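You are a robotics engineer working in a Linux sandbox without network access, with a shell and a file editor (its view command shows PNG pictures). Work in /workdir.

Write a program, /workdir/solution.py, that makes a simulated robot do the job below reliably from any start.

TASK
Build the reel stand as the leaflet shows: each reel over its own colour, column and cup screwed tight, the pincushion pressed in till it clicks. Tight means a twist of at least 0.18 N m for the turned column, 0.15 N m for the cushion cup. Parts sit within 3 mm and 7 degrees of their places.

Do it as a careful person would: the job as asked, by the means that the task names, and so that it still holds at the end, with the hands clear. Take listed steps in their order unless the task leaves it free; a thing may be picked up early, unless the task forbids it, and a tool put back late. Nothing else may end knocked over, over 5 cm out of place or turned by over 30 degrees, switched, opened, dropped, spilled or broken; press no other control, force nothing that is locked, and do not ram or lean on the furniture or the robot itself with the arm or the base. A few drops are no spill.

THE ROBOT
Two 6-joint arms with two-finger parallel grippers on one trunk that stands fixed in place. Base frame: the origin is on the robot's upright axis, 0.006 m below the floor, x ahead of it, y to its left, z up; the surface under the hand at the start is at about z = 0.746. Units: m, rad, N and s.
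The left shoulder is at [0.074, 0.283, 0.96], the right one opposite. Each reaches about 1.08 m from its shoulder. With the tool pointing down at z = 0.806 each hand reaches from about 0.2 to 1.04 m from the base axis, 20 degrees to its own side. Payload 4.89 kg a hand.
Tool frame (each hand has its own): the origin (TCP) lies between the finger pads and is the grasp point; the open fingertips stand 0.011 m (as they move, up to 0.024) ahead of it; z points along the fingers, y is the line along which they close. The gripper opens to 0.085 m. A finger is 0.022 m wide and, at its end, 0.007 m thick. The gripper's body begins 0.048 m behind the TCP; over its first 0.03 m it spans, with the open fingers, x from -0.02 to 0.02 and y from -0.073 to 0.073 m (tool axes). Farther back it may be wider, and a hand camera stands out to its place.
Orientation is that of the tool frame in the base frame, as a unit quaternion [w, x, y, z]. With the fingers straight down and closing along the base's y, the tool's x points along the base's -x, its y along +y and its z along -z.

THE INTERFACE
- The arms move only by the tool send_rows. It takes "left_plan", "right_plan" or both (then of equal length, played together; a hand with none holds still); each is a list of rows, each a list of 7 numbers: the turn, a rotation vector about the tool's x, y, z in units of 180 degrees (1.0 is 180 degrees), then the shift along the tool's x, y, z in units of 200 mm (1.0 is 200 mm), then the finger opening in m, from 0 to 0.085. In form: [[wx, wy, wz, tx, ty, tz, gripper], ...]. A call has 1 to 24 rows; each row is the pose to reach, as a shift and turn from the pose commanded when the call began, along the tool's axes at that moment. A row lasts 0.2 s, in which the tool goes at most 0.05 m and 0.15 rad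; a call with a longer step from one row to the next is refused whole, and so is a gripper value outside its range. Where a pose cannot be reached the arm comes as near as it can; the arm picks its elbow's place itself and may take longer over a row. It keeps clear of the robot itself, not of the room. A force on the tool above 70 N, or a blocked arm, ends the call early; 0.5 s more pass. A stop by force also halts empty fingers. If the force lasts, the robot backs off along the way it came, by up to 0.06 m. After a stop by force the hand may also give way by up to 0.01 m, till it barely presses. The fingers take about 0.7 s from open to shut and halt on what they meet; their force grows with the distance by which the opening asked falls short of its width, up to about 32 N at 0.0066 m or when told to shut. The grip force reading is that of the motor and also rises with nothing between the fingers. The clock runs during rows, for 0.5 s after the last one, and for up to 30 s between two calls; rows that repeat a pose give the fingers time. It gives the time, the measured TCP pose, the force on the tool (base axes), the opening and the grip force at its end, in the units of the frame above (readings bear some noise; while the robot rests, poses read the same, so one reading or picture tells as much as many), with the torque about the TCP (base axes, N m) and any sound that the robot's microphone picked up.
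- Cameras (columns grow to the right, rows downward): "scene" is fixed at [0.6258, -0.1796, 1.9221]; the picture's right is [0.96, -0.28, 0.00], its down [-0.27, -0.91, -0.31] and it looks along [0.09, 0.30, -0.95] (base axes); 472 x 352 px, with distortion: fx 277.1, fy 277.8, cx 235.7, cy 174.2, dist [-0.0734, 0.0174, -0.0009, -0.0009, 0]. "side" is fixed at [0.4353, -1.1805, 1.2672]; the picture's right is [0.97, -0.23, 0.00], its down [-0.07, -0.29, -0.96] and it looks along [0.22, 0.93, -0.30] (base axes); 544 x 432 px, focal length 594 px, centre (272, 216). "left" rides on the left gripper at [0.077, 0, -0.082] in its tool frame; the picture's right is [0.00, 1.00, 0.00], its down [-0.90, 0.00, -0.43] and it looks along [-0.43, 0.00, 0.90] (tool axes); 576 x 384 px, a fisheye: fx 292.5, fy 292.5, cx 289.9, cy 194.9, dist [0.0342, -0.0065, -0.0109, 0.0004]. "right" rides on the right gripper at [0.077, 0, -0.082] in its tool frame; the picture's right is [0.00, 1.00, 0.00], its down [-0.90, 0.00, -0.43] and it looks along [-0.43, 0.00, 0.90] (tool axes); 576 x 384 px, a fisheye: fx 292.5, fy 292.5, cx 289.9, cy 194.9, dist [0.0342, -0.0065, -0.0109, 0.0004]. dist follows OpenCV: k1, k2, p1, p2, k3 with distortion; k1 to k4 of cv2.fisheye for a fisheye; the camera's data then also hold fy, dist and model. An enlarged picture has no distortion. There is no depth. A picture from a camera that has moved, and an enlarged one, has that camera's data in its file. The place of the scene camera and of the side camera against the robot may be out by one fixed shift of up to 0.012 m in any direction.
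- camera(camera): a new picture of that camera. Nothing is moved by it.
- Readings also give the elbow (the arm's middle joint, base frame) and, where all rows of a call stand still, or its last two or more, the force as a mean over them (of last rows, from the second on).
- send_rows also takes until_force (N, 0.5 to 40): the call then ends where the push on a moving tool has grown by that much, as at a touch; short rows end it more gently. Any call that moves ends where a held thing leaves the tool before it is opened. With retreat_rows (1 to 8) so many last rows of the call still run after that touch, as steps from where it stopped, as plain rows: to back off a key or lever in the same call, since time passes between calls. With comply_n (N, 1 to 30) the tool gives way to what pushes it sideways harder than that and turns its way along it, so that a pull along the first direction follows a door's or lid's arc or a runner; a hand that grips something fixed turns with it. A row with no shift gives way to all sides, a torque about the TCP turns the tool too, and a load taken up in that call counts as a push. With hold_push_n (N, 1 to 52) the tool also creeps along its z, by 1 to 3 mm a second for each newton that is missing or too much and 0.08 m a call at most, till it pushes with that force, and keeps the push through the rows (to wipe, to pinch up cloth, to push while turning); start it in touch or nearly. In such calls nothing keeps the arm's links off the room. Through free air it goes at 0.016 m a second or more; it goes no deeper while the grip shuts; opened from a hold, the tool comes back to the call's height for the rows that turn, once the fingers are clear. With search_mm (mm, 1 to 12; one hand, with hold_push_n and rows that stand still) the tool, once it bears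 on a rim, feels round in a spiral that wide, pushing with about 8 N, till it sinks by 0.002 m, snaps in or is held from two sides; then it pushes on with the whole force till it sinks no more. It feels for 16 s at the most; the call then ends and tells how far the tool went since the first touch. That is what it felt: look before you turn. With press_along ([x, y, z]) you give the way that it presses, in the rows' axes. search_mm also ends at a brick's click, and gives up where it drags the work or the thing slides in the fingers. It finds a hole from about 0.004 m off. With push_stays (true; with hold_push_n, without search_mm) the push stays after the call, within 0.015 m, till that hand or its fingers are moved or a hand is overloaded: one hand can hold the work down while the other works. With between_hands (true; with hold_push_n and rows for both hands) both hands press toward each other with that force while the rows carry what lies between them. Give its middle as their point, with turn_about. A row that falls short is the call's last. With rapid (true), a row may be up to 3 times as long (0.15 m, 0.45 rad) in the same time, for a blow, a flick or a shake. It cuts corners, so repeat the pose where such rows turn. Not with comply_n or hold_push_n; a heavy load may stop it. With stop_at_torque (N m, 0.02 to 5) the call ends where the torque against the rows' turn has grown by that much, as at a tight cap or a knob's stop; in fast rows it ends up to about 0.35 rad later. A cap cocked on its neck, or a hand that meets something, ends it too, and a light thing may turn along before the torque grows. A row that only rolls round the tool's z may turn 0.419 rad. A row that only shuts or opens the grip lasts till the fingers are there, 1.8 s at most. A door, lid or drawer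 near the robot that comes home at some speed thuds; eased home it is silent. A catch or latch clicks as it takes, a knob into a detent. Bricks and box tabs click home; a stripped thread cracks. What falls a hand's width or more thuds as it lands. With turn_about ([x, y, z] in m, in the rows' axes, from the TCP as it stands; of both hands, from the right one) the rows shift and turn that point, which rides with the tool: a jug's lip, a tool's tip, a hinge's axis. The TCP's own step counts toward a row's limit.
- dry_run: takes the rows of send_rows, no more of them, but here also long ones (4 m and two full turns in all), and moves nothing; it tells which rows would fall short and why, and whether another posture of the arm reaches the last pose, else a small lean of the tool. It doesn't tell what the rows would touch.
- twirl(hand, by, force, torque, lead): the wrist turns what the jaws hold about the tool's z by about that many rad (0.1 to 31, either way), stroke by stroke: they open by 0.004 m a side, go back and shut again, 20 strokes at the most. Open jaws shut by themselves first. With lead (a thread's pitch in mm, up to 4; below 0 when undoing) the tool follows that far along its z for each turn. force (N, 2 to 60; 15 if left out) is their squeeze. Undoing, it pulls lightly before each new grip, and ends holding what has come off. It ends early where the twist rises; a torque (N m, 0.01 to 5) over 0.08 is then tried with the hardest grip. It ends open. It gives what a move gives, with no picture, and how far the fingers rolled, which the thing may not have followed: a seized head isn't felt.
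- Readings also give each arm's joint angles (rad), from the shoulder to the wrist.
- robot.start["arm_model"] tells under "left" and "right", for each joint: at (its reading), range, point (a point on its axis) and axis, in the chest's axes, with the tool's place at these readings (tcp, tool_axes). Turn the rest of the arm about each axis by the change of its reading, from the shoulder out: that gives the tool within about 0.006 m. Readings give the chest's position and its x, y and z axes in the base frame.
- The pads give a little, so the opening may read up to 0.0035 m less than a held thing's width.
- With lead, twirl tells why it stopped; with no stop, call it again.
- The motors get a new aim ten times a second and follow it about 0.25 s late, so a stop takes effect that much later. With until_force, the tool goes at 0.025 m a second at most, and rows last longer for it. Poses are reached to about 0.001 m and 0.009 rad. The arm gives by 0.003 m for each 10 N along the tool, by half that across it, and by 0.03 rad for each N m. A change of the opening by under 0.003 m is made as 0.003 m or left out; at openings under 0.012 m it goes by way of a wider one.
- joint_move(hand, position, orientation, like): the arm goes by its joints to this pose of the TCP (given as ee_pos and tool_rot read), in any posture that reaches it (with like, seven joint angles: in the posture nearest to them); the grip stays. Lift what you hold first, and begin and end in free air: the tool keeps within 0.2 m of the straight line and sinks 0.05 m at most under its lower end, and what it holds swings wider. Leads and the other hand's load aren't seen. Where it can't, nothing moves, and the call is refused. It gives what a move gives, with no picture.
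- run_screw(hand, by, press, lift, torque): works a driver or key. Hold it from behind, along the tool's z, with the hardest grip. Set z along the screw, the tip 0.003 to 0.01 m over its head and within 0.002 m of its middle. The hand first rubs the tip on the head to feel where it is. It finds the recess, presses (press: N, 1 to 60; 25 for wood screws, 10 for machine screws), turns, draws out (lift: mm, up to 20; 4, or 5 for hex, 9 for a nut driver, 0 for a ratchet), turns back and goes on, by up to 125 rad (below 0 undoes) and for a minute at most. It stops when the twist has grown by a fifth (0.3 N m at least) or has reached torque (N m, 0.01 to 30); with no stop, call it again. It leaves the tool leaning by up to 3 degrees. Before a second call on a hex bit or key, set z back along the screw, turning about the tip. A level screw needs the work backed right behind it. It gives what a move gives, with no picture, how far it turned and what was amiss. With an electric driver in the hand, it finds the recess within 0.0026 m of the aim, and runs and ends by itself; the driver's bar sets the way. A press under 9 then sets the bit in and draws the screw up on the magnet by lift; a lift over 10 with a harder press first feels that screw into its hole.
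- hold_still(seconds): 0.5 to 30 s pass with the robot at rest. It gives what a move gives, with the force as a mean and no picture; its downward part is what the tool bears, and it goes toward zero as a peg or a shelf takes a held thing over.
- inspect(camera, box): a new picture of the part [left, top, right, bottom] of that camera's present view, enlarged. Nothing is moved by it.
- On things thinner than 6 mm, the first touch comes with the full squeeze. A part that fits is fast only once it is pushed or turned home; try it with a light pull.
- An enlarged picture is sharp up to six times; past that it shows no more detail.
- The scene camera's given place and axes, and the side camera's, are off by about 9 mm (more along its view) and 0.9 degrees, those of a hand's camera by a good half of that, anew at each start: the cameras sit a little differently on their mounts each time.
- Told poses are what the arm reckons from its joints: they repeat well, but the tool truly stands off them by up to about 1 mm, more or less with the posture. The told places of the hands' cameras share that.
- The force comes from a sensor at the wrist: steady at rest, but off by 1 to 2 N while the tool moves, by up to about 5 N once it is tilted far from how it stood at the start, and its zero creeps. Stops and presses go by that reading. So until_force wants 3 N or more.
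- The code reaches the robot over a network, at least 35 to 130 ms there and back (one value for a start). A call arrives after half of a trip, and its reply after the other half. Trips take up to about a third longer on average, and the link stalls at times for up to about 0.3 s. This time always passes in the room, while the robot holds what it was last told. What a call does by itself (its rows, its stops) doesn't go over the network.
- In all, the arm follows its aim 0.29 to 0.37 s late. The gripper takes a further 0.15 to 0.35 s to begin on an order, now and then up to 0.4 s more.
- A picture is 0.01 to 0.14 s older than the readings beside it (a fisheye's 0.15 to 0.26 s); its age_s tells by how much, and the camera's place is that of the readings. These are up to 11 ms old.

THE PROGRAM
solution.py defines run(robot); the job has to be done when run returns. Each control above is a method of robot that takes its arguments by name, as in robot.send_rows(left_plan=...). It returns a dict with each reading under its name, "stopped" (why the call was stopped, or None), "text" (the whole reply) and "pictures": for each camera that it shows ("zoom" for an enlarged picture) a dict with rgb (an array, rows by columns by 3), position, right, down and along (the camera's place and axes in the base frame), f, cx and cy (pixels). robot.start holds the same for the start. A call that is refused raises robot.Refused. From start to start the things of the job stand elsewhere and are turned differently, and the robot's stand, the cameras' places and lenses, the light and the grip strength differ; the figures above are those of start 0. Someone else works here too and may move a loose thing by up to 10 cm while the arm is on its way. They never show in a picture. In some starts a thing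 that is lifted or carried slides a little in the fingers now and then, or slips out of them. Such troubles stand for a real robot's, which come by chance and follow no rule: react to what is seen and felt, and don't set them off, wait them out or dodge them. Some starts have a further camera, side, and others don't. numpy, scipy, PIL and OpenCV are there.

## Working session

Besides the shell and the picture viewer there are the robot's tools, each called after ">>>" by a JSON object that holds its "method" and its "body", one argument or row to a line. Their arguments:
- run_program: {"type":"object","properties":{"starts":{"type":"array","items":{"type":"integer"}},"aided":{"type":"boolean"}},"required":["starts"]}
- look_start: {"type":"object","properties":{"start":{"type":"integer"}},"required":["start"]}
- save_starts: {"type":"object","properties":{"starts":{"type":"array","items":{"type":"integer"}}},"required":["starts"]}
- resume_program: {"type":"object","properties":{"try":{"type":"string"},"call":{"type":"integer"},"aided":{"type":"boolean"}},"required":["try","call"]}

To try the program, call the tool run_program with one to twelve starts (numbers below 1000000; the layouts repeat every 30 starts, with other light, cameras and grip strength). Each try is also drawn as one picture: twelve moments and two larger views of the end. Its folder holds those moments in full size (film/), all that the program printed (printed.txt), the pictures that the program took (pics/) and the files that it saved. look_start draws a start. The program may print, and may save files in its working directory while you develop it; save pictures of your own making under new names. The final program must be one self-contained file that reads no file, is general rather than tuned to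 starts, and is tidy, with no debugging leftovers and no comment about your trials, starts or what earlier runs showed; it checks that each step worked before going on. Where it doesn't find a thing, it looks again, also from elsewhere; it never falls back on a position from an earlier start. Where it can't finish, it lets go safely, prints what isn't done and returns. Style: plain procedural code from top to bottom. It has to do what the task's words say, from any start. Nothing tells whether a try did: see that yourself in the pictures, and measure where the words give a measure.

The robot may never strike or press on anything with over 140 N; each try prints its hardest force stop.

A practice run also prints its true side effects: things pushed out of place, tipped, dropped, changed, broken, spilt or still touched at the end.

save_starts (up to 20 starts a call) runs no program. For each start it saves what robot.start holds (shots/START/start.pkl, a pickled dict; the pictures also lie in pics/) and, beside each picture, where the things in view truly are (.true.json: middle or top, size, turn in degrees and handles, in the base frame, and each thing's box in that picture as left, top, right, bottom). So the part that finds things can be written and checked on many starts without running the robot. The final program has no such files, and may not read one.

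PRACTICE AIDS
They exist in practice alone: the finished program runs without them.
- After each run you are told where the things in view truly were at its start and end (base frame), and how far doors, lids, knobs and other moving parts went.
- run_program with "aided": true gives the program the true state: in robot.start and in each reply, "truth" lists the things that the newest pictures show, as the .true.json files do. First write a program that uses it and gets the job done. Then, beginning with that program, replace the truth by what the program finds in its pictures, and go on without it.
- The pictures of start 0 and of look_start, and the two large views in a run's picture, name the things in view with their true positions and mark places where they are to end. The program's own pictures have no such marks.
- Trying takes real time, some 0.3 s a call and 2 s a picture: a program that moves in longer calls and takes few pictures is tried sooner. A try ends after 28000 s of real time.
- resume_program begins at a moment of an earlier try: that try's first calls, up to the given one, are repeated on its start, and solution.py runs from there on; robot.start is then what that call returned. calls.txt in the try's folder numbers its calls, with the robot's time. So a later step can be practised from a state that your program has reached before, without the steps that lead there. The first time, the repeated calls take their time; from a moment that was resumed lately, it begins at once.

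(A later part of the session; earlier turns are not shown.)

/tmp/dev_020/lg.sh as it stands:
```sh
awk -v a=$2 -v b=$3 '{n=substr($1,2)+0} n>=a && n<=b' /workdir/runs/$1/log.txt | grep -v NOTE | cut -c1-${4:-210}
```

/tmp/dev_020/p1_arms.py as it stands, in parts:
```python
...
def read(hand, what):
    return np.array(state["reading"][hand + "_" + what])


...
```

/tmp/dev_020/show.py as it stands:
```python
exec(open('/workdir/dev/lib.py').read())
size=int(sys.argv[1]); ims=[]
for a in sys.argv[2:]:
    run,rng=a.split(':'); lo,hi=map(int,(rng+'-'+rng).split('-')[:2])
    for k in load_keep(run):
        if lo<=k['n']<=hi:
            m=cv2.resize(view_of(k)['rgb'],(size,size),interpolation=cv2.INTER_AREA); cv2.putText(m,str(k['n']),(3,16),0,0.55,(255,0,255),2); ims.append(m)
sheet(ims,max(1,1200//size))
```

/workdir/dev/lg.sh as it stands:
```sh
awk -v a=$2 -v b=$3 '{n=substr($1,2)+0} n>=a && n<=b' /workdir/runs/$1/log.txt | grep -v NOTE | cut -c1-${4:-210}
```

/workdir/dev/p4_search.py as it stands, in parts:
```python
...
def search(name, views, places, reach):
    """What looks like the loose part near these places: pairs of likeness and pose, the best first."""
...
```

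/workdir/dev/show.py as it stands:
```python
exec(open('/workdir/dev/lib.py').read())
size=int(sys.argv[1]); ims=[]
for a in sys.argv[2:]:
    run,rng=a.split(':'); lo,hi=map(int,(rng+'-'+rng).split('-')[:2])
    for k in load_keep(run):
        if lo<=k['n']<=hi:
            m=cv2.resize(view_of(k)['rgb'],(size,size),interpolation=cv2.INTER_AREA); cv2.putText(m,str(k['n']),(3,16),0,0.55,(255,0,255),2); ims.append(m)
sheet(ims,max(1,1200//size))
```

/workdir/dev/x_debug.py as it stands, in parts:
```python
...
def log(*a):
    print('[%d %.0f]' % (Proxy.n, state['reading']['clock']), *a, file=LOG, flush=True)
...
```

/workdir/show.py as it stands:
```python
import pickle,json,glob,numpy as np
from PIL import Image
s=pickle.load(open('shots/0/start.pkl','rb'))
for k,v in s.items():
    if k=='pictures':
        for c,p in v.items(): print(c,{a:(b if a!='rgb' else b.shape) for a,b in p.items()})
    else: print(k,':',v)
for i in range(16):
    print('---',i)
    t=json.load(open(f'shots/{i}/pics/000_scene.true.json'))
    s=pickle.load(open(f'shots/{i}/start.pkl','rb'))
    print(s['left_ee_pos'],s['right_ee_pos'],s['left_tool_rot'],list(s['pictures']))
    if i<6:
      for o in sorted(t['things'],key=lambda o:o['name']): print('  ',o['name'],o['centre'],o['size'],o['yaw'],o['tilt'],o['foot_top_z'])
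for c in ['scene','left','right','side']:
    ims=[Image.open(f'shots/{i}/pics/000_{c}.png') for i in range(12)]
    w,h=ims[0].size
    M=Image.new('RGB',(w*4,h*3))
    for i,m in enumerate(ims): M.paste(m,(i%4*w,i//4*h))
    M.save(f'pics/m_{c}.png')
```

>>> {"method": "run_program", "body": {
  "starts": [150,151,153,154,156,157,160,161,163,166],
  "aided": true
}}

```text
start 150: the program ran to its end; ended at 608 s after 269 calls; force stops 0; side effects: none; picture: runs/022_start150/film.png
truly, at the start (base frame, m): iron foot middle [0.868, 0.067, 0.787], turned 41.0 degrees; brass washer middle [0.706, 0.289, 0.756], turned 89.0 degrees; reel tier middle [0.821, 0.394, 0.766], turned -82.0 degrees; button dish middle [0.601, 0.433, 0.748], turned 66.0 degrees; reel pin middle [0.891, -0.065, 0.78], turned -82.0 degrees; cotton reel middle [0.835, -0.201, 0.769], turned 166.0 degrees; reel pin middle [0.941, -0.058, 0.78], turned -82.0 degrees; cotton reel middle [0.763, -0.288, 0.769], turned 144.0 degrees; reel pin middle [0.898, -0.115, 0.78], turned -82.0 degrees; cotton reel middle [0.943, -0.297, 0.769], turned -80.0 degrees; reel pin middle [0.948, -0.108, 0.78], turned -82.0 degrees; cotton reel middle [0.766, -0.094, 0.769], turned 138.0 degrees; turned column middle [0.915, 0.188, 0.765], turned -91.0 degrees; cushion cup middle [0.692, 0.456, 0.77], turned 24.0 degrees; velvet pincushion middle [0.637, 0.185, 0.762], turned -36.0 degrees; grey work board middle [0.825, 0.082, 0.753], turned -82.0 degrees
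truly, at the end (base frame, m): iron foot middle [0.751, 0.057, 0.787], turned 41.0 degrees; brass washer middle [0.744, 0.088, 0.774], turned 69.0 degrees; reel tier middle [0.821, 0.394, 0.766], turned -82.0 degrees; button dish middle [0.601, 0.433, 0.748], turned 66.0 degrees; reel pin middle [0.891, -0.065, 0.78], turned -82.0 degrees; cotton reel middle [0.835, -0.201, 0.769], turned 166.0 degrees; reel pin middle [0.941, -0.059, 0.78], turned -82.0 degrees; cotton reel middle [0.763, -0.288, 0.769], turned 144.0 degrees; reel pin middle [0.898, -0.115, 0.78], turned -82.0 degrees; cotton reel middle [0.943, -0.298, 0.769], turned -80.0 degrees; reel pin middle [0.948, -0.108, 0.78], turned -82.0 degrees; cotton reel middle [0.766, -0.094, 0.769], turned 138.0 degrees; turned column middle [0.918, 0.188, 0.765], turned -6.0 degrees; cushion cup middle [0.692, 0.456, 0.77], turned 24.0 degrees; velvet pincushion middle [0.637, 0.185, 0.762], turned -36.0 degrees
Not done: washer, tier, column, first pin, second pin, third pin, fourth pin, blue reel, green reel, yellow reel, red reel, dish, cup, pincushion
unseen yellow reel@54; unseen yellow reel@59; DROP washer@102; lowerfail washer@102; lost washer@103; lowerfail washer@103; movefail washer@105; unseen washer@113; unseen washer@117; unseen washer@121; unseen washer@125; unseen washer@133; unseen washer@141; unseen washer@145; unseen washer@149; uns

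start 151: the program ran to its end; ended at 1571 s after 632 calls; force stops 0; side effects: reels cushion on the floor; picture: runs/022_start151/film.png
truly, at the start (base frame, m): iron foot middle [0.752, -0.014, 0.793], turned -96.0 degrees; brass washer middle [0.796, 0.165, 0.761], turned 133.0 degrees; reel tier middle [0.725, 0.455, 0.768], turned 90.0 degrees; button dish middle [0.6, 0.26, 0.753], turned 100.0 degrees; reel pin middle [0.813, -0.15, 0.786], turned -91.0 degrees; cotton reel middle [0.878, -0.246, 0.774], turned -126.0 degrees; reel pin middle [0.863, -0.151, 0.786], turned -91.0 degrees; cotton reel middle [0.759, -0.244, 0.774], turned -168.0 degrees; reel pin middle [0.811, -0.2, 0.786], turned -91.0 degrees; cotton reel middle [0.632, -0.217, 0.774], turned -31.0 degrees; reel pin middle [0.861, -0.201, 0.786], turned -91.0 degrees; cotton reel middle [0.649, -0.446, 0.762], turned -10.0 degrees; turned column middle [0.879, -0.085, 0.77], turned -102.0 degrees; cushion cup middle [0.629, 0.34, 0.765], turned 12.0 degrees; velvet pincushion middle [0.598, -0.057, 0.768], turned 99.0 degrees; grey work board middle [0.772, 0.006, 0.758], turned -91.0 degrees
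truly, at the end (base frame, m): iron foot middle [0.752, -0.014, 0.793], turned -96.0 degrees; brass washer middle [0.753, -0.014, 0.783], turned 107.0 degrees; reel tier middle [0.753, -0.014, 0.802], turned 60.0 degrees; button dish middle [0.753, -0.014, 0.888], turned 87.0 degrees; reel pin middle [0.739, 0.036, 0.818], turned -31.0 degrees; cotton reel middle [0.766, -0.064, 0.82], turned 9.0 degrees; reel pin middle [0.766, -0.064, 0.818], turned -151.0 degrees; cotton reel middle [0.802, -0.001, 0.82], turned -138.0 degrees; reel pin middle [0.702, -0.028, 0.818], turned -75.0 degrees; cotton reel middle [0.738, 0.036, 0.82], turned 65.0 degrees; reel pin middle [0.802, -0.001, 0.818], turned -98.0 degrees; cotton reel middle [0.702, -0.029, 0.82], turned 135.0 degrees; turned column middle [0.752, -0.014, 0.856], turned -157.0 degrees; cushion cup middle [0.752, -0.014, 0.905], turned -129.0 degrees; velvet pincushion middle [0.265, 0.225, 0.028], turned 78.0 degrees
Not done: pincushion
DROP washer@68; lowerfail washer@68; lost washer@69; lowerfail washer@69; movefail washer@71; thud@115; DROP tier@116; lowerfail tier@116; lost tier@117; lowerfail tier@117; movefail tier@119; DROP fourth pin@271; lowerfail fourth pin@271; lost fourth pin@272; lowerfail fourth pin@272; movefail four

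start 153: the program ran to its end; ended at 1699 s after 663 calls; force stops 0; side effects: none; picture: runs/022_start153/film.png
truly, at the start (base frame, m): iron foot middle [0.63, -0.119, 0.789], turned 169.0 degrees; brass washer middle [0.666, 0.011, 0.759], turned 86.0 degrees; reel tier middle [0.889, 0.18, 0.769], turned 63.0 degrees; button dish middle [0.899, 0.033, 0.761], turned 87.0 degrees; reel pin middle [0.784, -0.351, 0.784], turned -99.0 degrees; cotton reel middle [0.751, -0.575, 0.772], turned -1.0 degrees; reel pin middle [0.834, -0.359, 0.784], turned -99.0 degrees; cotton reel middle [0.884, -0.267, 0.772], turned 57.0 degrees; reel pin middle [0.776, -0.401, 0.784], turned -99.0 degrees; cotton reel middle [0.665, -0.587, 0.772], turned 102.0 degrees; reel pin middle [0.826, -0.409, 0.784], turned -99.0 degrees; cotton reel middle [0.726, -0.382, 0.772], turned -71.0 degrees; turned column middle [0.899, -0.157, 0.768], turned -173.0 degrees; cushion cup middle [0.637, 0.125, 0.763], turned -23.0 degrees; velvet pincushion middle [0.659, -0.3, 0.773], turned -27.0 degrees; grey work board middle [0.765, -0.191, 0.756], turned -99.0 degrees
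truly, at the end (base frame, m): iron foot middle [0.696, -0.133, 0.791], turned 155.0 degrees; brass washer middle [0.696, -0.133, 0.781], turned 79.0 degrees; reel tier middle [0.697, -0.133, 0.8], turned 0.0 degrees; button dish middle [0.696, -0.133, 0.886], turned 35.0 degrees; reel pin middle [0.733, -0.17, 0.816], turned -116.0 degrees; cotton reel middle [0.733, -0.096, 0.818], turned 44.0 degrees; reel pin middle [0.66, -0.096, 0.816], turned -163.0 degrees; cotton reel middle [0.66, -0.095, 0.818], turned 27.0 degrees; reel pin middle [0.733, -0.096, 0.816], turned 135.0 degrees; cotton reel middle [0.659, -0.169, 0.818], turned -9.0 degrees; reel pin middle [0.659, -0.169, 0.816], turned -54.0 degrees; cotton reel middle [0.732, -0.169, 0.818], turned -101.0 degrees; turned column middle [0.696, -0.133, 0.854], turned -37.0 degrees; cushion cup middle [0.696, -0.133, 0.903], turned -97.0 degrees; velvet pincushion middle [0.696, -0.133, 0.93], turned 34.0 degrees
The reel stand is built.
DROP washer@92; lowerfail washer@92; lost washer@93; lowerfail washer@93; movefail washer@95; DROP tier@146; lowerfail tier@146; lost tier@147; lowerfail tier@147; movefail tier@149; DROP column@200; lowerfail column@200; lost column@201; lowerfail column@201; movefail column@203; DROP second pin@28

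start 154: the program ran to its end; ended at 1571 s after 659 calls; force stops 0; side effects: none; picture: runs/022_start154/film.png
truly, at the start (base frame, m): iron foot middle [0.721, 0.278, 0.785], turned -49.0 degrees; brass washer middle [0.681, 0.423, 0.754], turned 59.0 degrees; reel tier middle [0.79, 0.527, 0.763], turned -89.0 degrees; button dish middle [0.576, 0.632, 0.756], turned -179.0 degrees; reel pin middle [0.874, 0.114, 0.778], turned -78.0 degrees; cotton reel middle [0.761, -0.1, 0.766], turned -151.0 degrees; reel pin middle [0.923, 0.125, 0.778], turned -78.0 degrees; cotton reel middle [0.771, 0.124, 0.766], turned 5.0 degrees; reel pin middle [0.885, 0.066, 0.778], turned -78.0 degrees; cotton reel middle [0.886, 0.161, 0.766], turned -163.0 degrees; reel pin middle [0.933, 0.076, 0.778], turned -78.0 degrees; cotton reel middle [0.915, -0.18, 0.754], turned 11.0 degrees; turned column middle [0.881, 0.344, 0.763], turned -128.0 degrees; cushion cup middle [0.581, 0.456, 0.757], turned -27.0 degrees; velvet pincushion middle [0.892, -0.089, 0.767], turned 15.0 degrees; grey work board middle [0.796, 0.256, 0.75], turned -78.0 degrees
truly, at the end (base frame, m): iron foot middle [0.721, 0.278, 0.785], turned -49.0 degrees; brass washer middle [0.72, 0.278, 0.776], turned 41.0 degrees; reel tier middle [0.72, 0.278, 0.794], turned -105.0 degrees; button dish middle [0.721, 0.279, 0.881], turned 155.0 degrees; reel pin middle [0.765, 0.304, 0.81], turned -63.0 degrees; cotton reel middle [0.694, 0.323, 0.812], turned -136.0 degrees; reel pin middle [0.675, 0.252, 0.81], turned -103.0 degrees; cotton reel middle [0.675, 0.252, 0.812], turned 74.0 degrees; reel pin middle [0.694, 0.323, 0.81], turned -61.0 degrees; cotton reel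 middle [0.747, 0.234, 0.812], turned -148.0 degrees; reel pin middle [0.747, 0.233, 0.81], turned -3.0 degrees; cotton reel middle [0.765, 0.305, 0.812], turned -134.0 degrees; turned column middle [0.721, 0.278, 0.848], turned 51.0 degrees; cushion cup middle [0.721, 0.278, 0.897], turned 93.0 degrees; velvet pincushion middle [0.721, 0.278, 0.924], turned -12.0 degrees
The reel stand is built.
DROP washer@69; lowerfail washer@69; lost washer@70; lowerfail washer@70; movefail washer@72; DROP tier@117; lowerfail tier@117; lost tier@118; lowerfail tier@118; movefail tier@120; slid second pin 12 1@219; DROP third pin@244; lowerfail third pin@244; lost third pin@245; lowerfail third pin@245; m

start 156: the program ran to its end; ended at 1515 s after 635 calls; force stops 0; side effects: reels cushion on the floor; picture: runs/022_start156/film.png
truly, at the start (base frame, m): iron foot middle [0.693, 0.328, 0.781], turned 95.0 degrees; brass washer middle [0.575, 0.539, 0.75], turned 21.0 degrees; reel tier middle [0.58, 0.764, 0.759], turned 32.0 degrees; button dish middle [0.407, 0.575, 0.742], turned -60.0 degrees; reel pin middle [0.855, 0.301, 0.774], turned -56.0 degrees; cotton reel middle [0.905, 0.027, 0.762], turned -148.0 degrees; reel pin middle [0.897, 0.329, 0.774], turned -56.0 degrees; cotton reel middle [0.878, 0.074, 0.762], turned -84.0 degrees; reel pin middle [0.883, 0.259, 0.774], turned -56.0 degrees; cotton reel middle [0.727, 0.214, 0.762], turned -136.0 degrees; reel pin middle [0.925, 0.287, 0.774], turned -56.0 degrees; cotton reel middle [0.939, 0.105, 0.762], turned -73.0 degrees; turned column middle [0.755, 0.559, 0.759], turned -106.0 degrees; cushion cup middle [0.412, 0.695, 0.763], turned 108.0 degrees; velvet pincushion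 middle [0.714, 0.12, 0.756], turned -3.0 degrees
truly, at the end (base frame, m): iron foot middle [0.676, 0.351, 0.781], turned 94.0 degrees; brass washer middle [0.676, 0.35, 0.772], turned 6.0 degrees; reel tier middle [0.676, 0.351, 0.79], turned -15.0 degrees; button dish middle [0.676, 0.351, 0.876], turned -97.0 degrees; reel pin middle [0.721, 0.377, 0.806], turned -39.0 degrees; cotton reel middle [0.63, 0.325, 0.808], turned -117.0 degrees; reel pin middle [0.631, 0.326, 0.806], turned -58.0 degrees; cotton reel middle [0.702, 0.307, 0.808], turned -99.0 degrees; reel pin middle [0.65, 0.397, 0.806], turned 149.0 degrees; cotton reel middle [0.721, 0.377, 0.808], turned -69.0 degrees; reel pin middle [0.701, 0.307, 0.806], turned -74.0 degrees; cotton reel middle [0.65, 0.397, 0.808], turned -73.0 degrees; turned column middle [0.676, 0.351, 0.844], turned 39.0 degrees; cushion cup middle [0.676, 0.351, 0.893], turned 32.0 degrees; velvet pincushion middle [0.439, 0.053, 0.013], turned 27.0 degrees
Not done: pincushion
DROP tier@112; lowerfail tier@112; lost tier@113; lowerfail tier@113; movefail tier@115; thud@216; DROP second pin@217; lowerfail second pin@217; lost second pin@218; lowerfail second pin@218; movefail second pin@220; thud@283; DROP third pin@284; lowerfail third pin@284; lost third pin@285; lowerfa

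start 157: the program ran to its end; ended at 1529 s after 677 calls; force stops 0; side effects: none; picture: runs/022_start157/film.png
truly, at the start (base frame, m): iron foot middle [0.643, -0.149, 0.783], turned -141.0 degrees; brass washer middle [0.834, -0.047, 0.751], turned 97.0 degrees; reel tier middle [0.819, 0.185, 0.761], turned 73.0 degrees; button dish middle [0.682, 0.31, 0.743], turned 64.0 degrees; reel pin middle [0.749, -0.298, 0.776], turned -105.0 degrees; cotton reel middle [0.57, -0.372, 0.764], turned -89.0 degrees; reel pin middle [0.797, -0.31, 0.776], turned -105.0 degrees; cotton reel middle [0.655, -0.458, 0.764], turned -80.0 degrees; reel pin middle [0.736, -0.346, 0.776], turned -105.0 degrees; cotton reel middle [0.674, -0.337, 0.764], turned 152.0 degrees; reel pin middle [0.784, -0.359, 0.776], turned -105.0 degrees; cotton reel middle [0.635, -0.527, 0.764], turned 16.0 degrees; turned column middle [0.865, -0.126, 0.76], turned -70.0 degrees; cushion cup middle [0.651, 0.183, 0.755], turned 95.0 degrees; velvet pincushion middle [0.718, -0.003, 0.765], turned -96.0 degrees; folded blue top middle [0.869, -0.645, 0.776], turned -103.0 degrees
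truly, at the end (base frame, m): iron foot middle [0.643, -0.149, 0.783], turned -141.0 degrees; brass washer middle [0.643, -0.148, 0.773], turned 89.0 degrees; reel tier middle [0.643, -0.149, 0.792], turned 14.0 degrees; button dish middle [0.643, -0.149, 0.878], turned 40.0 degrees; reel pin middle [0.617, -0.194, 0.808], turned -74.0 degrees; cotton reel middle [0.617, -0.194, 0.81], turned -29.0 degrees; reel pin middle [0.669, -0.104, 0.808], turned -21.0 degrees; cotton reel middle [0.687, -0.175, 0.81], turned -80.0 degrees; reel pin middle [0.687, -0.175, 0.808], turned -106.0 degrees; cotton reel middle [0.669, -0.104, 0.81], turned -163.0 degrees; reel pin middle [0.599, -0.123, 0.808], turned -109.0 degrees; cotton reel middle [0.598, -0.123, 0.81], turned 31.0 degrees; turned column middle [0.643, -0.149, 0.846], turned -116.0 degrees; cushion cup middle [0.66, 0.104, 0.763], turned -158.0 degrees; velvet pincushion middle [0.718, -0.003, 0.765], turned -96.0 degrees
Not done: cup, pincushion
DROP washer@73; lowerfail washer@73; lost washer@74; lowerfail washer@74; movefail washer@76; DROP column@154; lowerfail column@154; lost column@155; lowerfail column@155; movefail column@157; DROP third pin@277; lowerfail third pin@277; lost third pin@278; lowerfail third pin@278; movefail third pi

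start 160: the program ran to its end; ended at 1652 s after 678 calls; force stops 0; side effects: none; picture: runs/022_start160/film.png
truly, at the start (base frame, m): iron foot middle [0.755, 0.086, 0.781], turned 151.0 degrees; brass washer middle [0.678, -0.044, 0.75], turned -40.0 degrees; reel tier middle [0.872, 0.345, 0.759], turned -102.0 degrees; button dish middle [0.74, 0.356, 0.752], turned -125.0 degrees; reel pin middle [0.78, -0.11, 0.774], turned -102.0 degrees; cotton reel middle [0.682, -0.283, 0.762], turned 2.0 degrees; reel pin middle [0.829, -0.121, 0.774], turned -102.0 degrees; cotton reel middle [0.548, -0.243, 0.752], turned 101.0 degrees; reel pin middle [0.769, -0.159, 0.774], turned -102.0 degrees; cotton reel middle [0.708, -0.355, 0.762], turned -158.0 degrees; reel pin middle [0.818, -0.17, 0.774], turned -102.0 degrees; cotton reel middle [0.628, -0.29, 0.762], turned -145.0 degrees; turned column middle [0.814, 0.194, 0.759], turned -171.0 degrees; cushion cup middle [0.761, 0.501, 0.753], turned 127.0 degrees; velvet pincushion middle [0.768, -0.221, 0.763], turned 151.0 degrees; grey work board middle [0.768, 0.051, 0.746], turned -102.0 degrees
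truly, at the end (base frame, m): iron foot middle [0.713, 0.079, 0.781], turned 151.0 degrees; brass washer middle [0.712, 0.078, 0.772], turned -17.0 degrees; reel tier middle [0.713, 0.079, 0.79], turned -120.0 degrees; button dish middle [0.712, 0.079, 0.877], turned -148.0 degrees; reel pin middle [0.763, 0.092, 0.806], turned -142.0 degrees; cotton reel middle [0.699, 0.128, 0.808], turned 107.0 degrees; reel pin middle [0.663, 0.065, 0.806], turned -92.0 degrees; cotton reel middle [0.663, 0.065, 0.808], turned 145.0 degrees; reel pin middle [0.7, 0.129, 0.806], turned -44.0 degrees; cotton reel middle [0.726, 0.028, 0.808], turned -8.0 degrees; reel pin middle [0.726, 0.028, 0.806], turned -40.0 degrees; cotton reel middle [0.762, 0.092, 0.808], turned -115.0 degrees; turned column middle [0.713, 0.079, 0.844], turned 28.0 degrees; cushion cup middle [0.713, 0.079, 0.893], turned 92.0 degrees; velvet pincushion middle [0.713, 0.079, 0.92], turned -17.0 degrees
The reel stand is built.
thud@91; DROP washer@92; lowerfail washer@92; lost washer@93; lowerfail washer@93; movefail washer@95; DROP tier@141; lowerfail tier@141; lost tier@142; lowerfail tier@142; movefail tier@144; unseen tier@156; seek tier True@164; DROP first pin@236; lowerfail first pin@236; lost first pin@237; lowerf

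start 161: the program ran to its end; ended at 499 s after 236 calls; force stops 0; side effects: none; picture: runs/022_start161/film.png
truly, at the start (base frame, m): iron foot middle [0.649, 0.119, 0.783], turned 140.0 degrees; brass washer middle [0.73, 0.271, 0.752], turned -156.0 degrees; reel tier middle [0.792, 0.479, 0.761], turned -82.0 degrees; button dish middle [0.649, 0.359, 0.754], turned -82.0 degrees; reel pin middle [0.841, -0.01, 0.776], turned -82.0 degrees; cotton reel middle [0.807, -0.136, 0.764], turned 141.0 degrees; reel pin middle [0.89, -0.003, 0.776], turned -82.0 degrees; cotton reel middle [0.727, -0.314, 0.754], turned -134.0 degrees; reel pin middle [0.848, -0.059, 0.776], turned -82.0 degrees; cotton reel middle [0.834, 0.035, 0.764], turned 16.0 degrees; reel pin middle [0.898, -0.052, 0.776], turned -82.0 degrees; cotton reel middle [0.724, -0.039, 0.764], turned -40.0 degrees; turned column middle [0.877, 0.262, 0.76], turned -33.0 degrees; cushion cup middle [0.57, 0.561, 0.755], turned 24.0 degrees; velvet pincushion middle [0.733, -0.125, 0.765], turned -11.0 degrees; grey work board middle [0.774, 0.137, 0.748], turned -82.0 degrees
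truly, at the end (base frame, m): 
Not done: washer, tier, column, first pin, second pin, third pin, fourth pin, blue reel, green reel, yellow reel, red reel, dish, cup, pincushion
DROP washer@91; lowerfail washer@91; lost washer@92; lowerfail washer@92; movefail washer@94; unseen washer@102; unseen washer@106; unseen washer@114; unseen washer@122; unseen washer@126; unseen washer@150; unseen washer@154; unseen washer@158; unseen washer@162; unseen washer@186; unseen washer@19

start 163: the program ran to its end; ended at 1670 s after 695 calls; force stops 0; side effects: reels cushion on the floor; picture: runs/022_start163/film.png
truly, at the start (base frame, m): iron foot middle [0.69, 0.077, 0.788], turned -3.0 degrees; brass washer middle [0.589, -0.065, 0.752], turned 69.0 degrees; reel tier middle [0.867, 0.394, 0.766], turned 72.0 degrees; button dish middle [0.667, 0.366, 0.754], turned -135.0 degrees; reel pin middle [0.77, -0.138, 0.781], turned -101.0 degrees; cotton reel middle [0.62, -0.125, 0.769], turned 140.0 degrees; reel pin middle [0.819, -0.148, 0.781], turned -101.0 degrees; cotton reel middle [0.618, -0.208, 0.769], turned -87.0 degrees; reel pin middle [0.76, -0.187, 0.781], turned -101.0 degrees; cotton reel middle [0.622, -0.372, 0.769], turned -80.0 degrees; reel pin middle [0.809, -0.197, 0.781], turned -101.0 degrees; cotton reel middle [0.755, -0.09, 0.769], turned -77.0 degrees; turned column middle [0.757, 0.178, 0.766], turned -52.0 degrees; cushion cup middle [0.753, 0.47, 0.76], turned 92.0 degrees; velvet pincushion middle [0.527, -0.247, 0.763], turned 27.0 degrees; grey work board middle [0.756, 0.023, 0.753], turned -101.0 degrees
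truly, at the end (base frame, m): iron foot middle [0.683, 0.039, 0.788], turned 26.0 degrees; brass washer middle [0.683, 0.039, 0.779], turned -19.0 degrees; reel tier middle [0.684, 0.039, 0.797], turned 45.0 degrees; button dish middle [0.683, 0.039, 0.883], turned -153.0 degrees; reel pin middle [0.631, 0.039, 0.813], turned -58.0 degrees; cotton reel middle [0.684, -0.014, 0.815], turned -133.0 degrees; reel pin middle [0.735, 0.039, 0.813], turned -60.0 degrees; cotton reel middle [0.735, 0.04, 0.815], turned -72.0 degrees; reel pin middle [0.684, -0.013, 0.813], turned -41.0 degrees; cotton reel middle [0.683, 0.09, 0.815], turned -5.0 degrees; reel pin middle [0.683, 0.09, 0.813], turned -55.0 degrees; cotton reel middle [0.631, 0.039, 0.815], turned -114.0 degrees; turned column middle [0.683, 0.039, 0.851], turned 161.0 degrees; cushion cup middle [0.683, 0.039, 0.9], turned 50.0 degrees; velvet pincushion middle [0.27, -0.38, 0.023], turned 2.0 degrees
Not done: pincushion
DROP foot@66; lowerfail foot@66; lost foot@67; lowerfail foot@67; movefail foot@69; DROP washer@110; lowerfail washer@110; lost washer@111; lowerfail washer@111; movefail washer@113; DROP third pin@272; lowerfail third pin@272; lost third pin@273; lowerfail third pin@273; movefail third pin@275; uns

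start 166: the program ran to its end; ended at 1515 s after 641 calls; force stops 0; side effects: none; picture: runs/022_start166/film.png
truly, at the start (base frame, m): iron foot middle [0.434, -0.096, 0.792], turned -112.0 degrees; brass washer middle [0.504, 0.067, 0.761], turned -159.0 degrees; reel tier middle [0.561, 0.234, 0.771], turned -78.0 degrees; button dish middle [0.374, 0.303, 0.753], turned -169.0 degrees; reel pin middle [0.656, -0.257, 0.785], turned -79.0 degrees; cotton reel middle [0.583, -0.238, 0.774], turned -29.0 degrees; reel pin middle [0.705, -0.247, 0.785], turned -79.0 degrees; cotton reel middle [0.601, -0.396, 0.774], turned 91.0 degrees; reel pin middle [0.666, -0.306, 0.785], turned -79.0 degrees; cotton reel middle [0.748, -0.348, 0.774], turned -168.0 degrees; reel pin middle [0.715, -0.296, 0.785], turned -79.0 degrees; cotton reel middle [0.539, -0.522, 0.774], turned 167.0 degrees; turned column middle [0.691, -0.039, 0.77], turned -179.0 degrees; cushion cup middle [0.347, 0.152, 0.765], turned -91.0 degrees; velvet pincushion middle [0.716, -0.469, 0.774], turned 3.0 degrees; grey work board middle [0.582, -0.114, 0.758], turned -79.0 degrees
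truly, at the end (base frame, m): iron foot middle [0.499, -0.084, 0.792], turned -111.0 degrees; brass washer middle [0.499, -0.085, 0.783], turned 131.0 degrees; reel tier middle [0.499, -0.085, 0.802], turned -105.0 degrees; button dish middle [0.499, -0.085, 0.888], turned -110.0 degrees; reel pin middle [0.525, -0.129, 0.817], turned -119.0 degrees; cotton reel middle [0.472, -0.041, 0.82], turned -59.0 degrees; reel pin middle [0.472, -0.04, 0.817], turned 11.0 degrees; cotton reel middle [0.453, -0.111, 0.82], turned 121.0 degrees; reel pin middle [0.544, -0.059, 0.817], turned -15.0 degrees; cotton reel middle [0.524, -0.129, 0.82], turned 162.0 degrees; reel pin middle [0.453, -0.111, 0.817], turned -49.0 degrees; cotton reel middle [0.543, -0.059, 0.82], turned -133.0 degrees; turned column middle [0.499, -0.084, 0.855], turned 74.0 degrees; cushion cup middle [0.499, -0.084, 0.904], turned -126.0 degrees; velvet pincushion middle [0.499, -0.084, 0.931], turned 48.0 degrees; felt hat middle [0.658, 0.715, 1.112], turned 12.0 degrees
The reel stand is built.
STOP:the held thing left the tool@79; lost washer@80; lowerfail washer@80; lost washer@81; lowerfail washer@81; movefail washer@83; DROP washer@105; lowerfail washer@105; lost washer@106; lowerfail washer@106; movefail washer@108; DROP tier@158; lowerfail tier@158; lost tier@159; lowerfail tier@159;
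```

```bash
cd /workdir; cat > dev/drops.py <<'E'
import sys,glob,re,numpy as np,collections
def vec(l,k):
    m=re.search(k+r' ?\[([^\]]*)\]',l); return np.array(m.group(1).split(),float) if m else None
R=collections.defaultdict(list)
for f in sorted(sum((glob.glob('/workdir/runs/%s*/log.txt'%a) for a in sys.argv[1:]),[])):
    s=f.split('start')[1].split('/')[0]; L=open(f).read().split('\n'); B=[i for i,l in enumerate(L) if 'BUILD' in l]+[len(L)]
    for a,b in zip(B,B[1:]):
        seg=L[a:b]; name=' '.join(seg[0].split()[5:]); d=[i for i,l in enumerate(seg) if 'hold False' in l]
        if not d: continue
        p=vec(seg[d[0]],'at'); ex=[l for l in seg[d[0]:] if 'examine '+name in l and float(re.search(r'(left|right) ([\d.]+)',l).group(2))>.33]
        q=vec(ex[0],'at') if ex else None; n=lambda l:int(l[1:].split()[0])
        R[name.split()[-1]].append('%s@%d h%.0f %s moves%d calls%d%s'%(s,n(seg[d[0]]),p[2]-755,'d%.0f T%s'%(np.hypot(*(p-q)[:2]),ex[0].split('/')[-1]) if ex else 'LOST',sum('] move' in l for l in seg[d[0]:]),n([l for l in seg if l][-1])-n(seg[d[0]]),' FAIL' if b==len(L) and 'built' not in open(f.replace('log','printed')).read() else ''))
for k,v in R.items(): print(k,' | '.join(v))
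E
python3 dev/drops.py 022; echo; python3 dev/drops.py 019 020 021;  bash dev/lg.sh 022_start157 470 677 150 | grep -v "send_\|stock" | head -50
```

```text
washer 150@103 h90 LOST moves0 calls165 FAIL | 151@69 h81 d1 T0 moves1 calls32 | 153@93 h81 d0 T0 moves1 calls33 | 154@70 h74 d0 T0 moves1 calls32 | 157@74 h70 d1 T0 moves1 calls32 | 160@93 h70 d0 T0 moves1 calls33 | 161@92 h86 LOST moves0 calls143 FAIL | 163@111 h82 d89 T180 moves1 calls33 | 166@80 h26 d0 T0 moves2 calls58
tier 151@117 h98 d1 T0 moves1 calls33 | 153@147 h52 d0 T0 moves1 calls32 | 154@118 h82 d2 T4 moves1 calls32 | 156@113 h88 d1 T13 moves1 calls32 | 160@142 h90 d4 T15 moves1 calls44 | 166@159 h70 d0 T0 moves1 calls32
pin 151@272 h104 d1 T0 moves1 calls36 | 153@287 h143 d26 T95 moves1 calls36 | 153@338 h118 d0 T0 moves1 calls33 | 154@245 h97 d1 T1 moves1 calls32 | 156@218 h153 d123 T95 moves2 calls52 | 156@285 h153 d1 T0 moves1 calls32 | 156@332 h92 d0 T0 moves1 calls36 | 157@278 h93 d0 T0 moves1 calls32 | 160@237 h93 d1 T0 moves1 calls36 | 160@310 h93 d1 T0 moves1 calls36 | 163@273 h100 d1 T0 moves1 calls40 | 166@272 h85 d3 T0 moves1 calls32
reel 151@346 h133 d43 T90 moves1 calls32 | 153@431 h97 d31 T90 moves1 calls32 | 154@314 h69 d53 T91 moves1 calls33 | 154@384 h87 d1 T0 moves1 calls36 | 156@406 h122 d2 T26 moves1 calls32 | 160@416 h100 d0 T0 moves1 calls32 | 163@351 h36 d1 T0 moves1 calls36 | 163@446 h89 d0 T0 moves1 calls32
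dish 151@443 h84 d7 T17 moves1 calls32 | 153@528 h44 d1 T0 moves1 calls32 | 154@458 h76 d0 T0 moves1 calls32 | 157@456 h117 d1 T0 moves1 calls32 | 163@499 h96 d16 T18 moves1 calls32 | 166@489 h139 d49 T180 moves2 calls52
cup 151@491 h110 d29 T69 moves1 calls45 | 154@506 h126 d175 T70 moves1 calls45 | 157@504 h96 d107 T148 moves1 calls172 FAIL | 160@551 h96 d13 T0 moves1 calls44 | 163@547 h111 d1 T0 moves1 calls44 | 166@557 h48 d1 T0 moves1 calls44
pincushion 151@552 h158 LOST moves0 calls79 FAIL | 153@616 h195 d133 T69 moves1 calls46 | 154@567 h108 d6 T0 moves3 calls91 | 156@556 h112 LOST moves0 calls78 FAIL | 160@616 h121 d68 T180 moves2 calls61 | 163@612 h93 LOST moves0 calls82 FAIL
column 153@201 h94 d10 T91 moves1 calls48 | 157@155 h107 d49 T91 moves2 calls63 | 166@207 h98 d107 T91 moves1 calls44
foot 163@67 h89 d1 T0 moves1 calls22

[470 1116] examine dish left 0.64 at [654. -12. 752.] err [-0.3  0.4 -1.5] tilt 0.4/0
[470 1116] move dish left pitch 0 lean 0 pad [ 0. -3.] to [ 642.5 -148.3  870.6] T0 entry 0.014
[473 1124]   reach True ['0.74'] [ 0.5 -0.2  0.2]
[477 1130]   hold True 0.77 0.77 0 o 0.0557 moved [0.  0.1 0.4] 0.2 at [654. -11. 770.] err [-0.2  0.7 -2.5] tilt 0.2/0
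[480 1134]   hold True 0.80 0.80 0 o 0.0557 moved [0.1 0.2 0.3] 0.0 at [ 642. -147.  906.] err [-0.7  0.8 -2.6] tilt 0.1/0
[482 1138]   lower True [ 0.3 -0.3 -1.1]
[488 1150] stand left 61: 00 63 70 73 48 62 65 dish off [ 0.1 -0.3 -0.6] at [ 642. -149.  877.] err [-0.5 -0.3 -1. ] tilt 0.3/0 moved [-0.1  0.1  0.5]
[488 1150] BUILD real 1716 cup
[492 1162] examine cup left 0.58 at [650. 183. 754.] err [-1.2 -0.5 -0.7] tilt 0.6/0
[492 1162] move cup left pitch 10 lean 9 pad [-0. -7.] to [ 642.4 -148.9  876. ] T0 entry 0.009000000000000001
[496 1175]   reach True ['0.69'] [-0.   0.2  0. ]
[500 1181]   hold True 0.67 0.67 0 o 0.0419 moved [0.  0.5 1.2] 0.5 at [650. 183. 773.] err [-0.9  0.1 -2.2] tilt 0.2/0
[503 1188] dropped at [634.6  67.4 131.6] 27
[503 1188]   lower False [ -6.3 215.7 -43.5]
[504 1189]   hold False  o 0.0 moved [0. 0. 0.] 0.0 at [636.  67. 851.] err [-23.6 -37.4  87.5] tilt 1.3/148
[504 1189]   lower False [ -6.3 215.7 -43.5]
[514 1209] examine cup left 0.18 at [667. 102. 764.] err [ 6.5 -1.5  1. ] tilt 171.7/148
[518 1216] examine cup left 0.19 at [586.  92. 749.] err [-73.5 -11.9 -13.5] tilt 71.4/148
[522 1223] examine cup left 0.10 at [ 577. -105.  751.] err [ -83.4 -208.9  -11.5] tilt 69.4/148
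[526 1232] stand left 62: 00 61 72 73 47 71 65 dish off [-0.  -0.5 -0.6] at [ 643. -149.  877.] err [-0.5 -0.4 -1.2] tilt 0.5/0 moved [ 0.1 -0.  -0.1]
[530 1242] examine cup left 0.36 at [563. -11. 754.] err [ -97.  -114.7   -8.7] tilt 68.5/148
[530 1242] move cup left pitch 20 lean 48 pad [-0. -7.] to [ 642.5 -148.9  875.9] T0 entry 0.009000000000000001
[532 1248]   reach False ['0.05'] [-37.3  10.1  32.8]
[540 1264] examine cup left 0.17 at [651. 107. 766.] err [-8.9  2.7  3.1] tilt 179.2/148
[544 1272] examine cup left 0.08 at [538. -88. 751.] err [-122.5 -192.3  -11.6] tilt 79.1/148
[549 1284] examine cup right 0.11 at [ 588. -158.  807.] err [ -72.1 -261.9   43.7] tilt 168.6/148
[553 1291] examine cup right 0.06 at [569.  38. 750.] err [-90.5 -66.2 -12.9] tilt 79.3/148
[557 1300] stand right 62: 00 65 77 63 45 71 73 dish off [-0.  -0.5 -0.6] at [ 642. -149.  878.] err [-0.5 -0.4 -0.2] tilt 0.3/0 moved [ 0.5 -0.3  1. 
[561 1310] examine cup right 0.21 at [563. -11. 754.] err [ -97.  -114.7   -8.7] tilt 68.5/148
[569 1329] examine cup right 0.16 at [664. 101. 758.] err [ 3.6 -2.9 -4.7] tilt 168.7/148
[595 1379] examine cup right 0.17 at [664. 103. 763.] err [ 4.3 -0.5 -0.1] tilt 175.6/148
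[599 1386] examine cup right 0.19 at [643. 121. 754.] err [-17.   16.9  -9.4] tilt 73.3/148
[603 1394] examine cup right 0.11 at [994.  79. 757.] err [333.5 -25.4  -5.7] tilt 71.0/148
[607 1403] examine cup right 0.14 at [ 597. -175.  809.] err [ -62.8 -279.4   46.1] tilt 177.9/148
[631 1444] examine cup right 0.09 at [999.  76. 753.] err [338.6 -27.8  -9.9] tilt 66.6/148
[635 1452] examine cup right 0.15 at [659. 104. 760.] err [-1.2  0.3 -3.4] tilt 18.8/148
[639 1460] examine cup right 0.10 at [616. -86. 783.] err [ -44.2 -190.1   19.6] tilt 23.8/148
[663 1497] examine cup right 0.11 at [ 770. -565.  765.] err [ 109.5 -669.3    2.2] tilt 70.9/148
[668 1508] examine cup right 0.08 at [963.  69. 753.] err [302.9 -34.6  -9.6] tilt 67.3/148
[672 1516] examine cup right 0.19 at [666. 102. 765.] err [ 6.2 -1.6  2.4] tilt 173.4/148
[676 1524] examine cup right 0.12 at [ 662. -198.  803.] err [   2.  -301.9   39.7] tilt 74.2/148Traceback (most recent call last):
  File "/workdir/dev/drops.py", line 12, in <module>
    R[name.split()[-1]].append('%s@%d h%.0f %s moves%d calls%d%s'%(s,n(seg[d[0]]),p[2]-755,'d%.0f T%s'%(np.hypot(*(p-q)[:2]),ex[0].split('/')[-1]) if ex else 'LOST',sum('] move' in l for l in seg[d[0]:]),n([l for l in seg if l][-1])-n(seg[d[0]]),' FAIL' if b==len(L) and 'built' not in open(f.replace('log','printed')).read() else ''))
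      ~~~~~~~~~~~~^^^^
IndexError: list index out of range
```

```bash
cd /workdir; bash dev/lg.sh 022_start161 88 130 150 | grep -v "send_"; python3 dev/show.py 300 022_start157:512-514 022_start157:528-530 022_start161:96-98 022_start150:107-109
```

```text
[88 231]   hold True 0.84 0.84 0 o 0.0339 moved [-0.1  0.1  0.6] 0.1 at [730. 271. 771.] err [-0.  -0.1 -0.5] tilt 0.1/0
[91 238] dropped at [703.1 130.3 114. ] 46
[91 238]   lower False [ 3.1 19.7 66.6]
[92 239]   hold False  o 0.0 moved [0. 0. 0.] 0.0 at [703. 130. 841.] err [-336.9 -590.6   92. ] tilt 0.2/148
[92 239]   lower False [ 3.1 19.7 66.5]
[102 258] examine washer left 0.08 at [812. -10. 765.] err [-227.7 -730.8   15.6] tilt 42.5/148
[106 265] examine washer left 0.05 at [537.  18. 749.] err [-502.7 -702.5   -0.3] tilt 36.5/148
[106 265] stock missing [] new 
[110 275] stand left 65: 64 foot off  at [700. 111. 783.] err [-0.9 -0.4  0.5] tilt 0.1/0 moved [ 0.  -0.1 -0. ]
[114 280] examine washer left 0.06 at [703. 130. 841.] err [-336.9 -590.6   92. ] tilt 0.2/148
[122 294] examine washer left 0.05 at [871. 215. 760.] err [-169.3 -505.9   11.1] tilt 37.5/148
[126 300] examine washer left 0.06 at [917. 259. 748.] err [-122.6 -462.5   -0.6] tilt 14.2/148
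[126 300] stock missing ['washer'] new 
```

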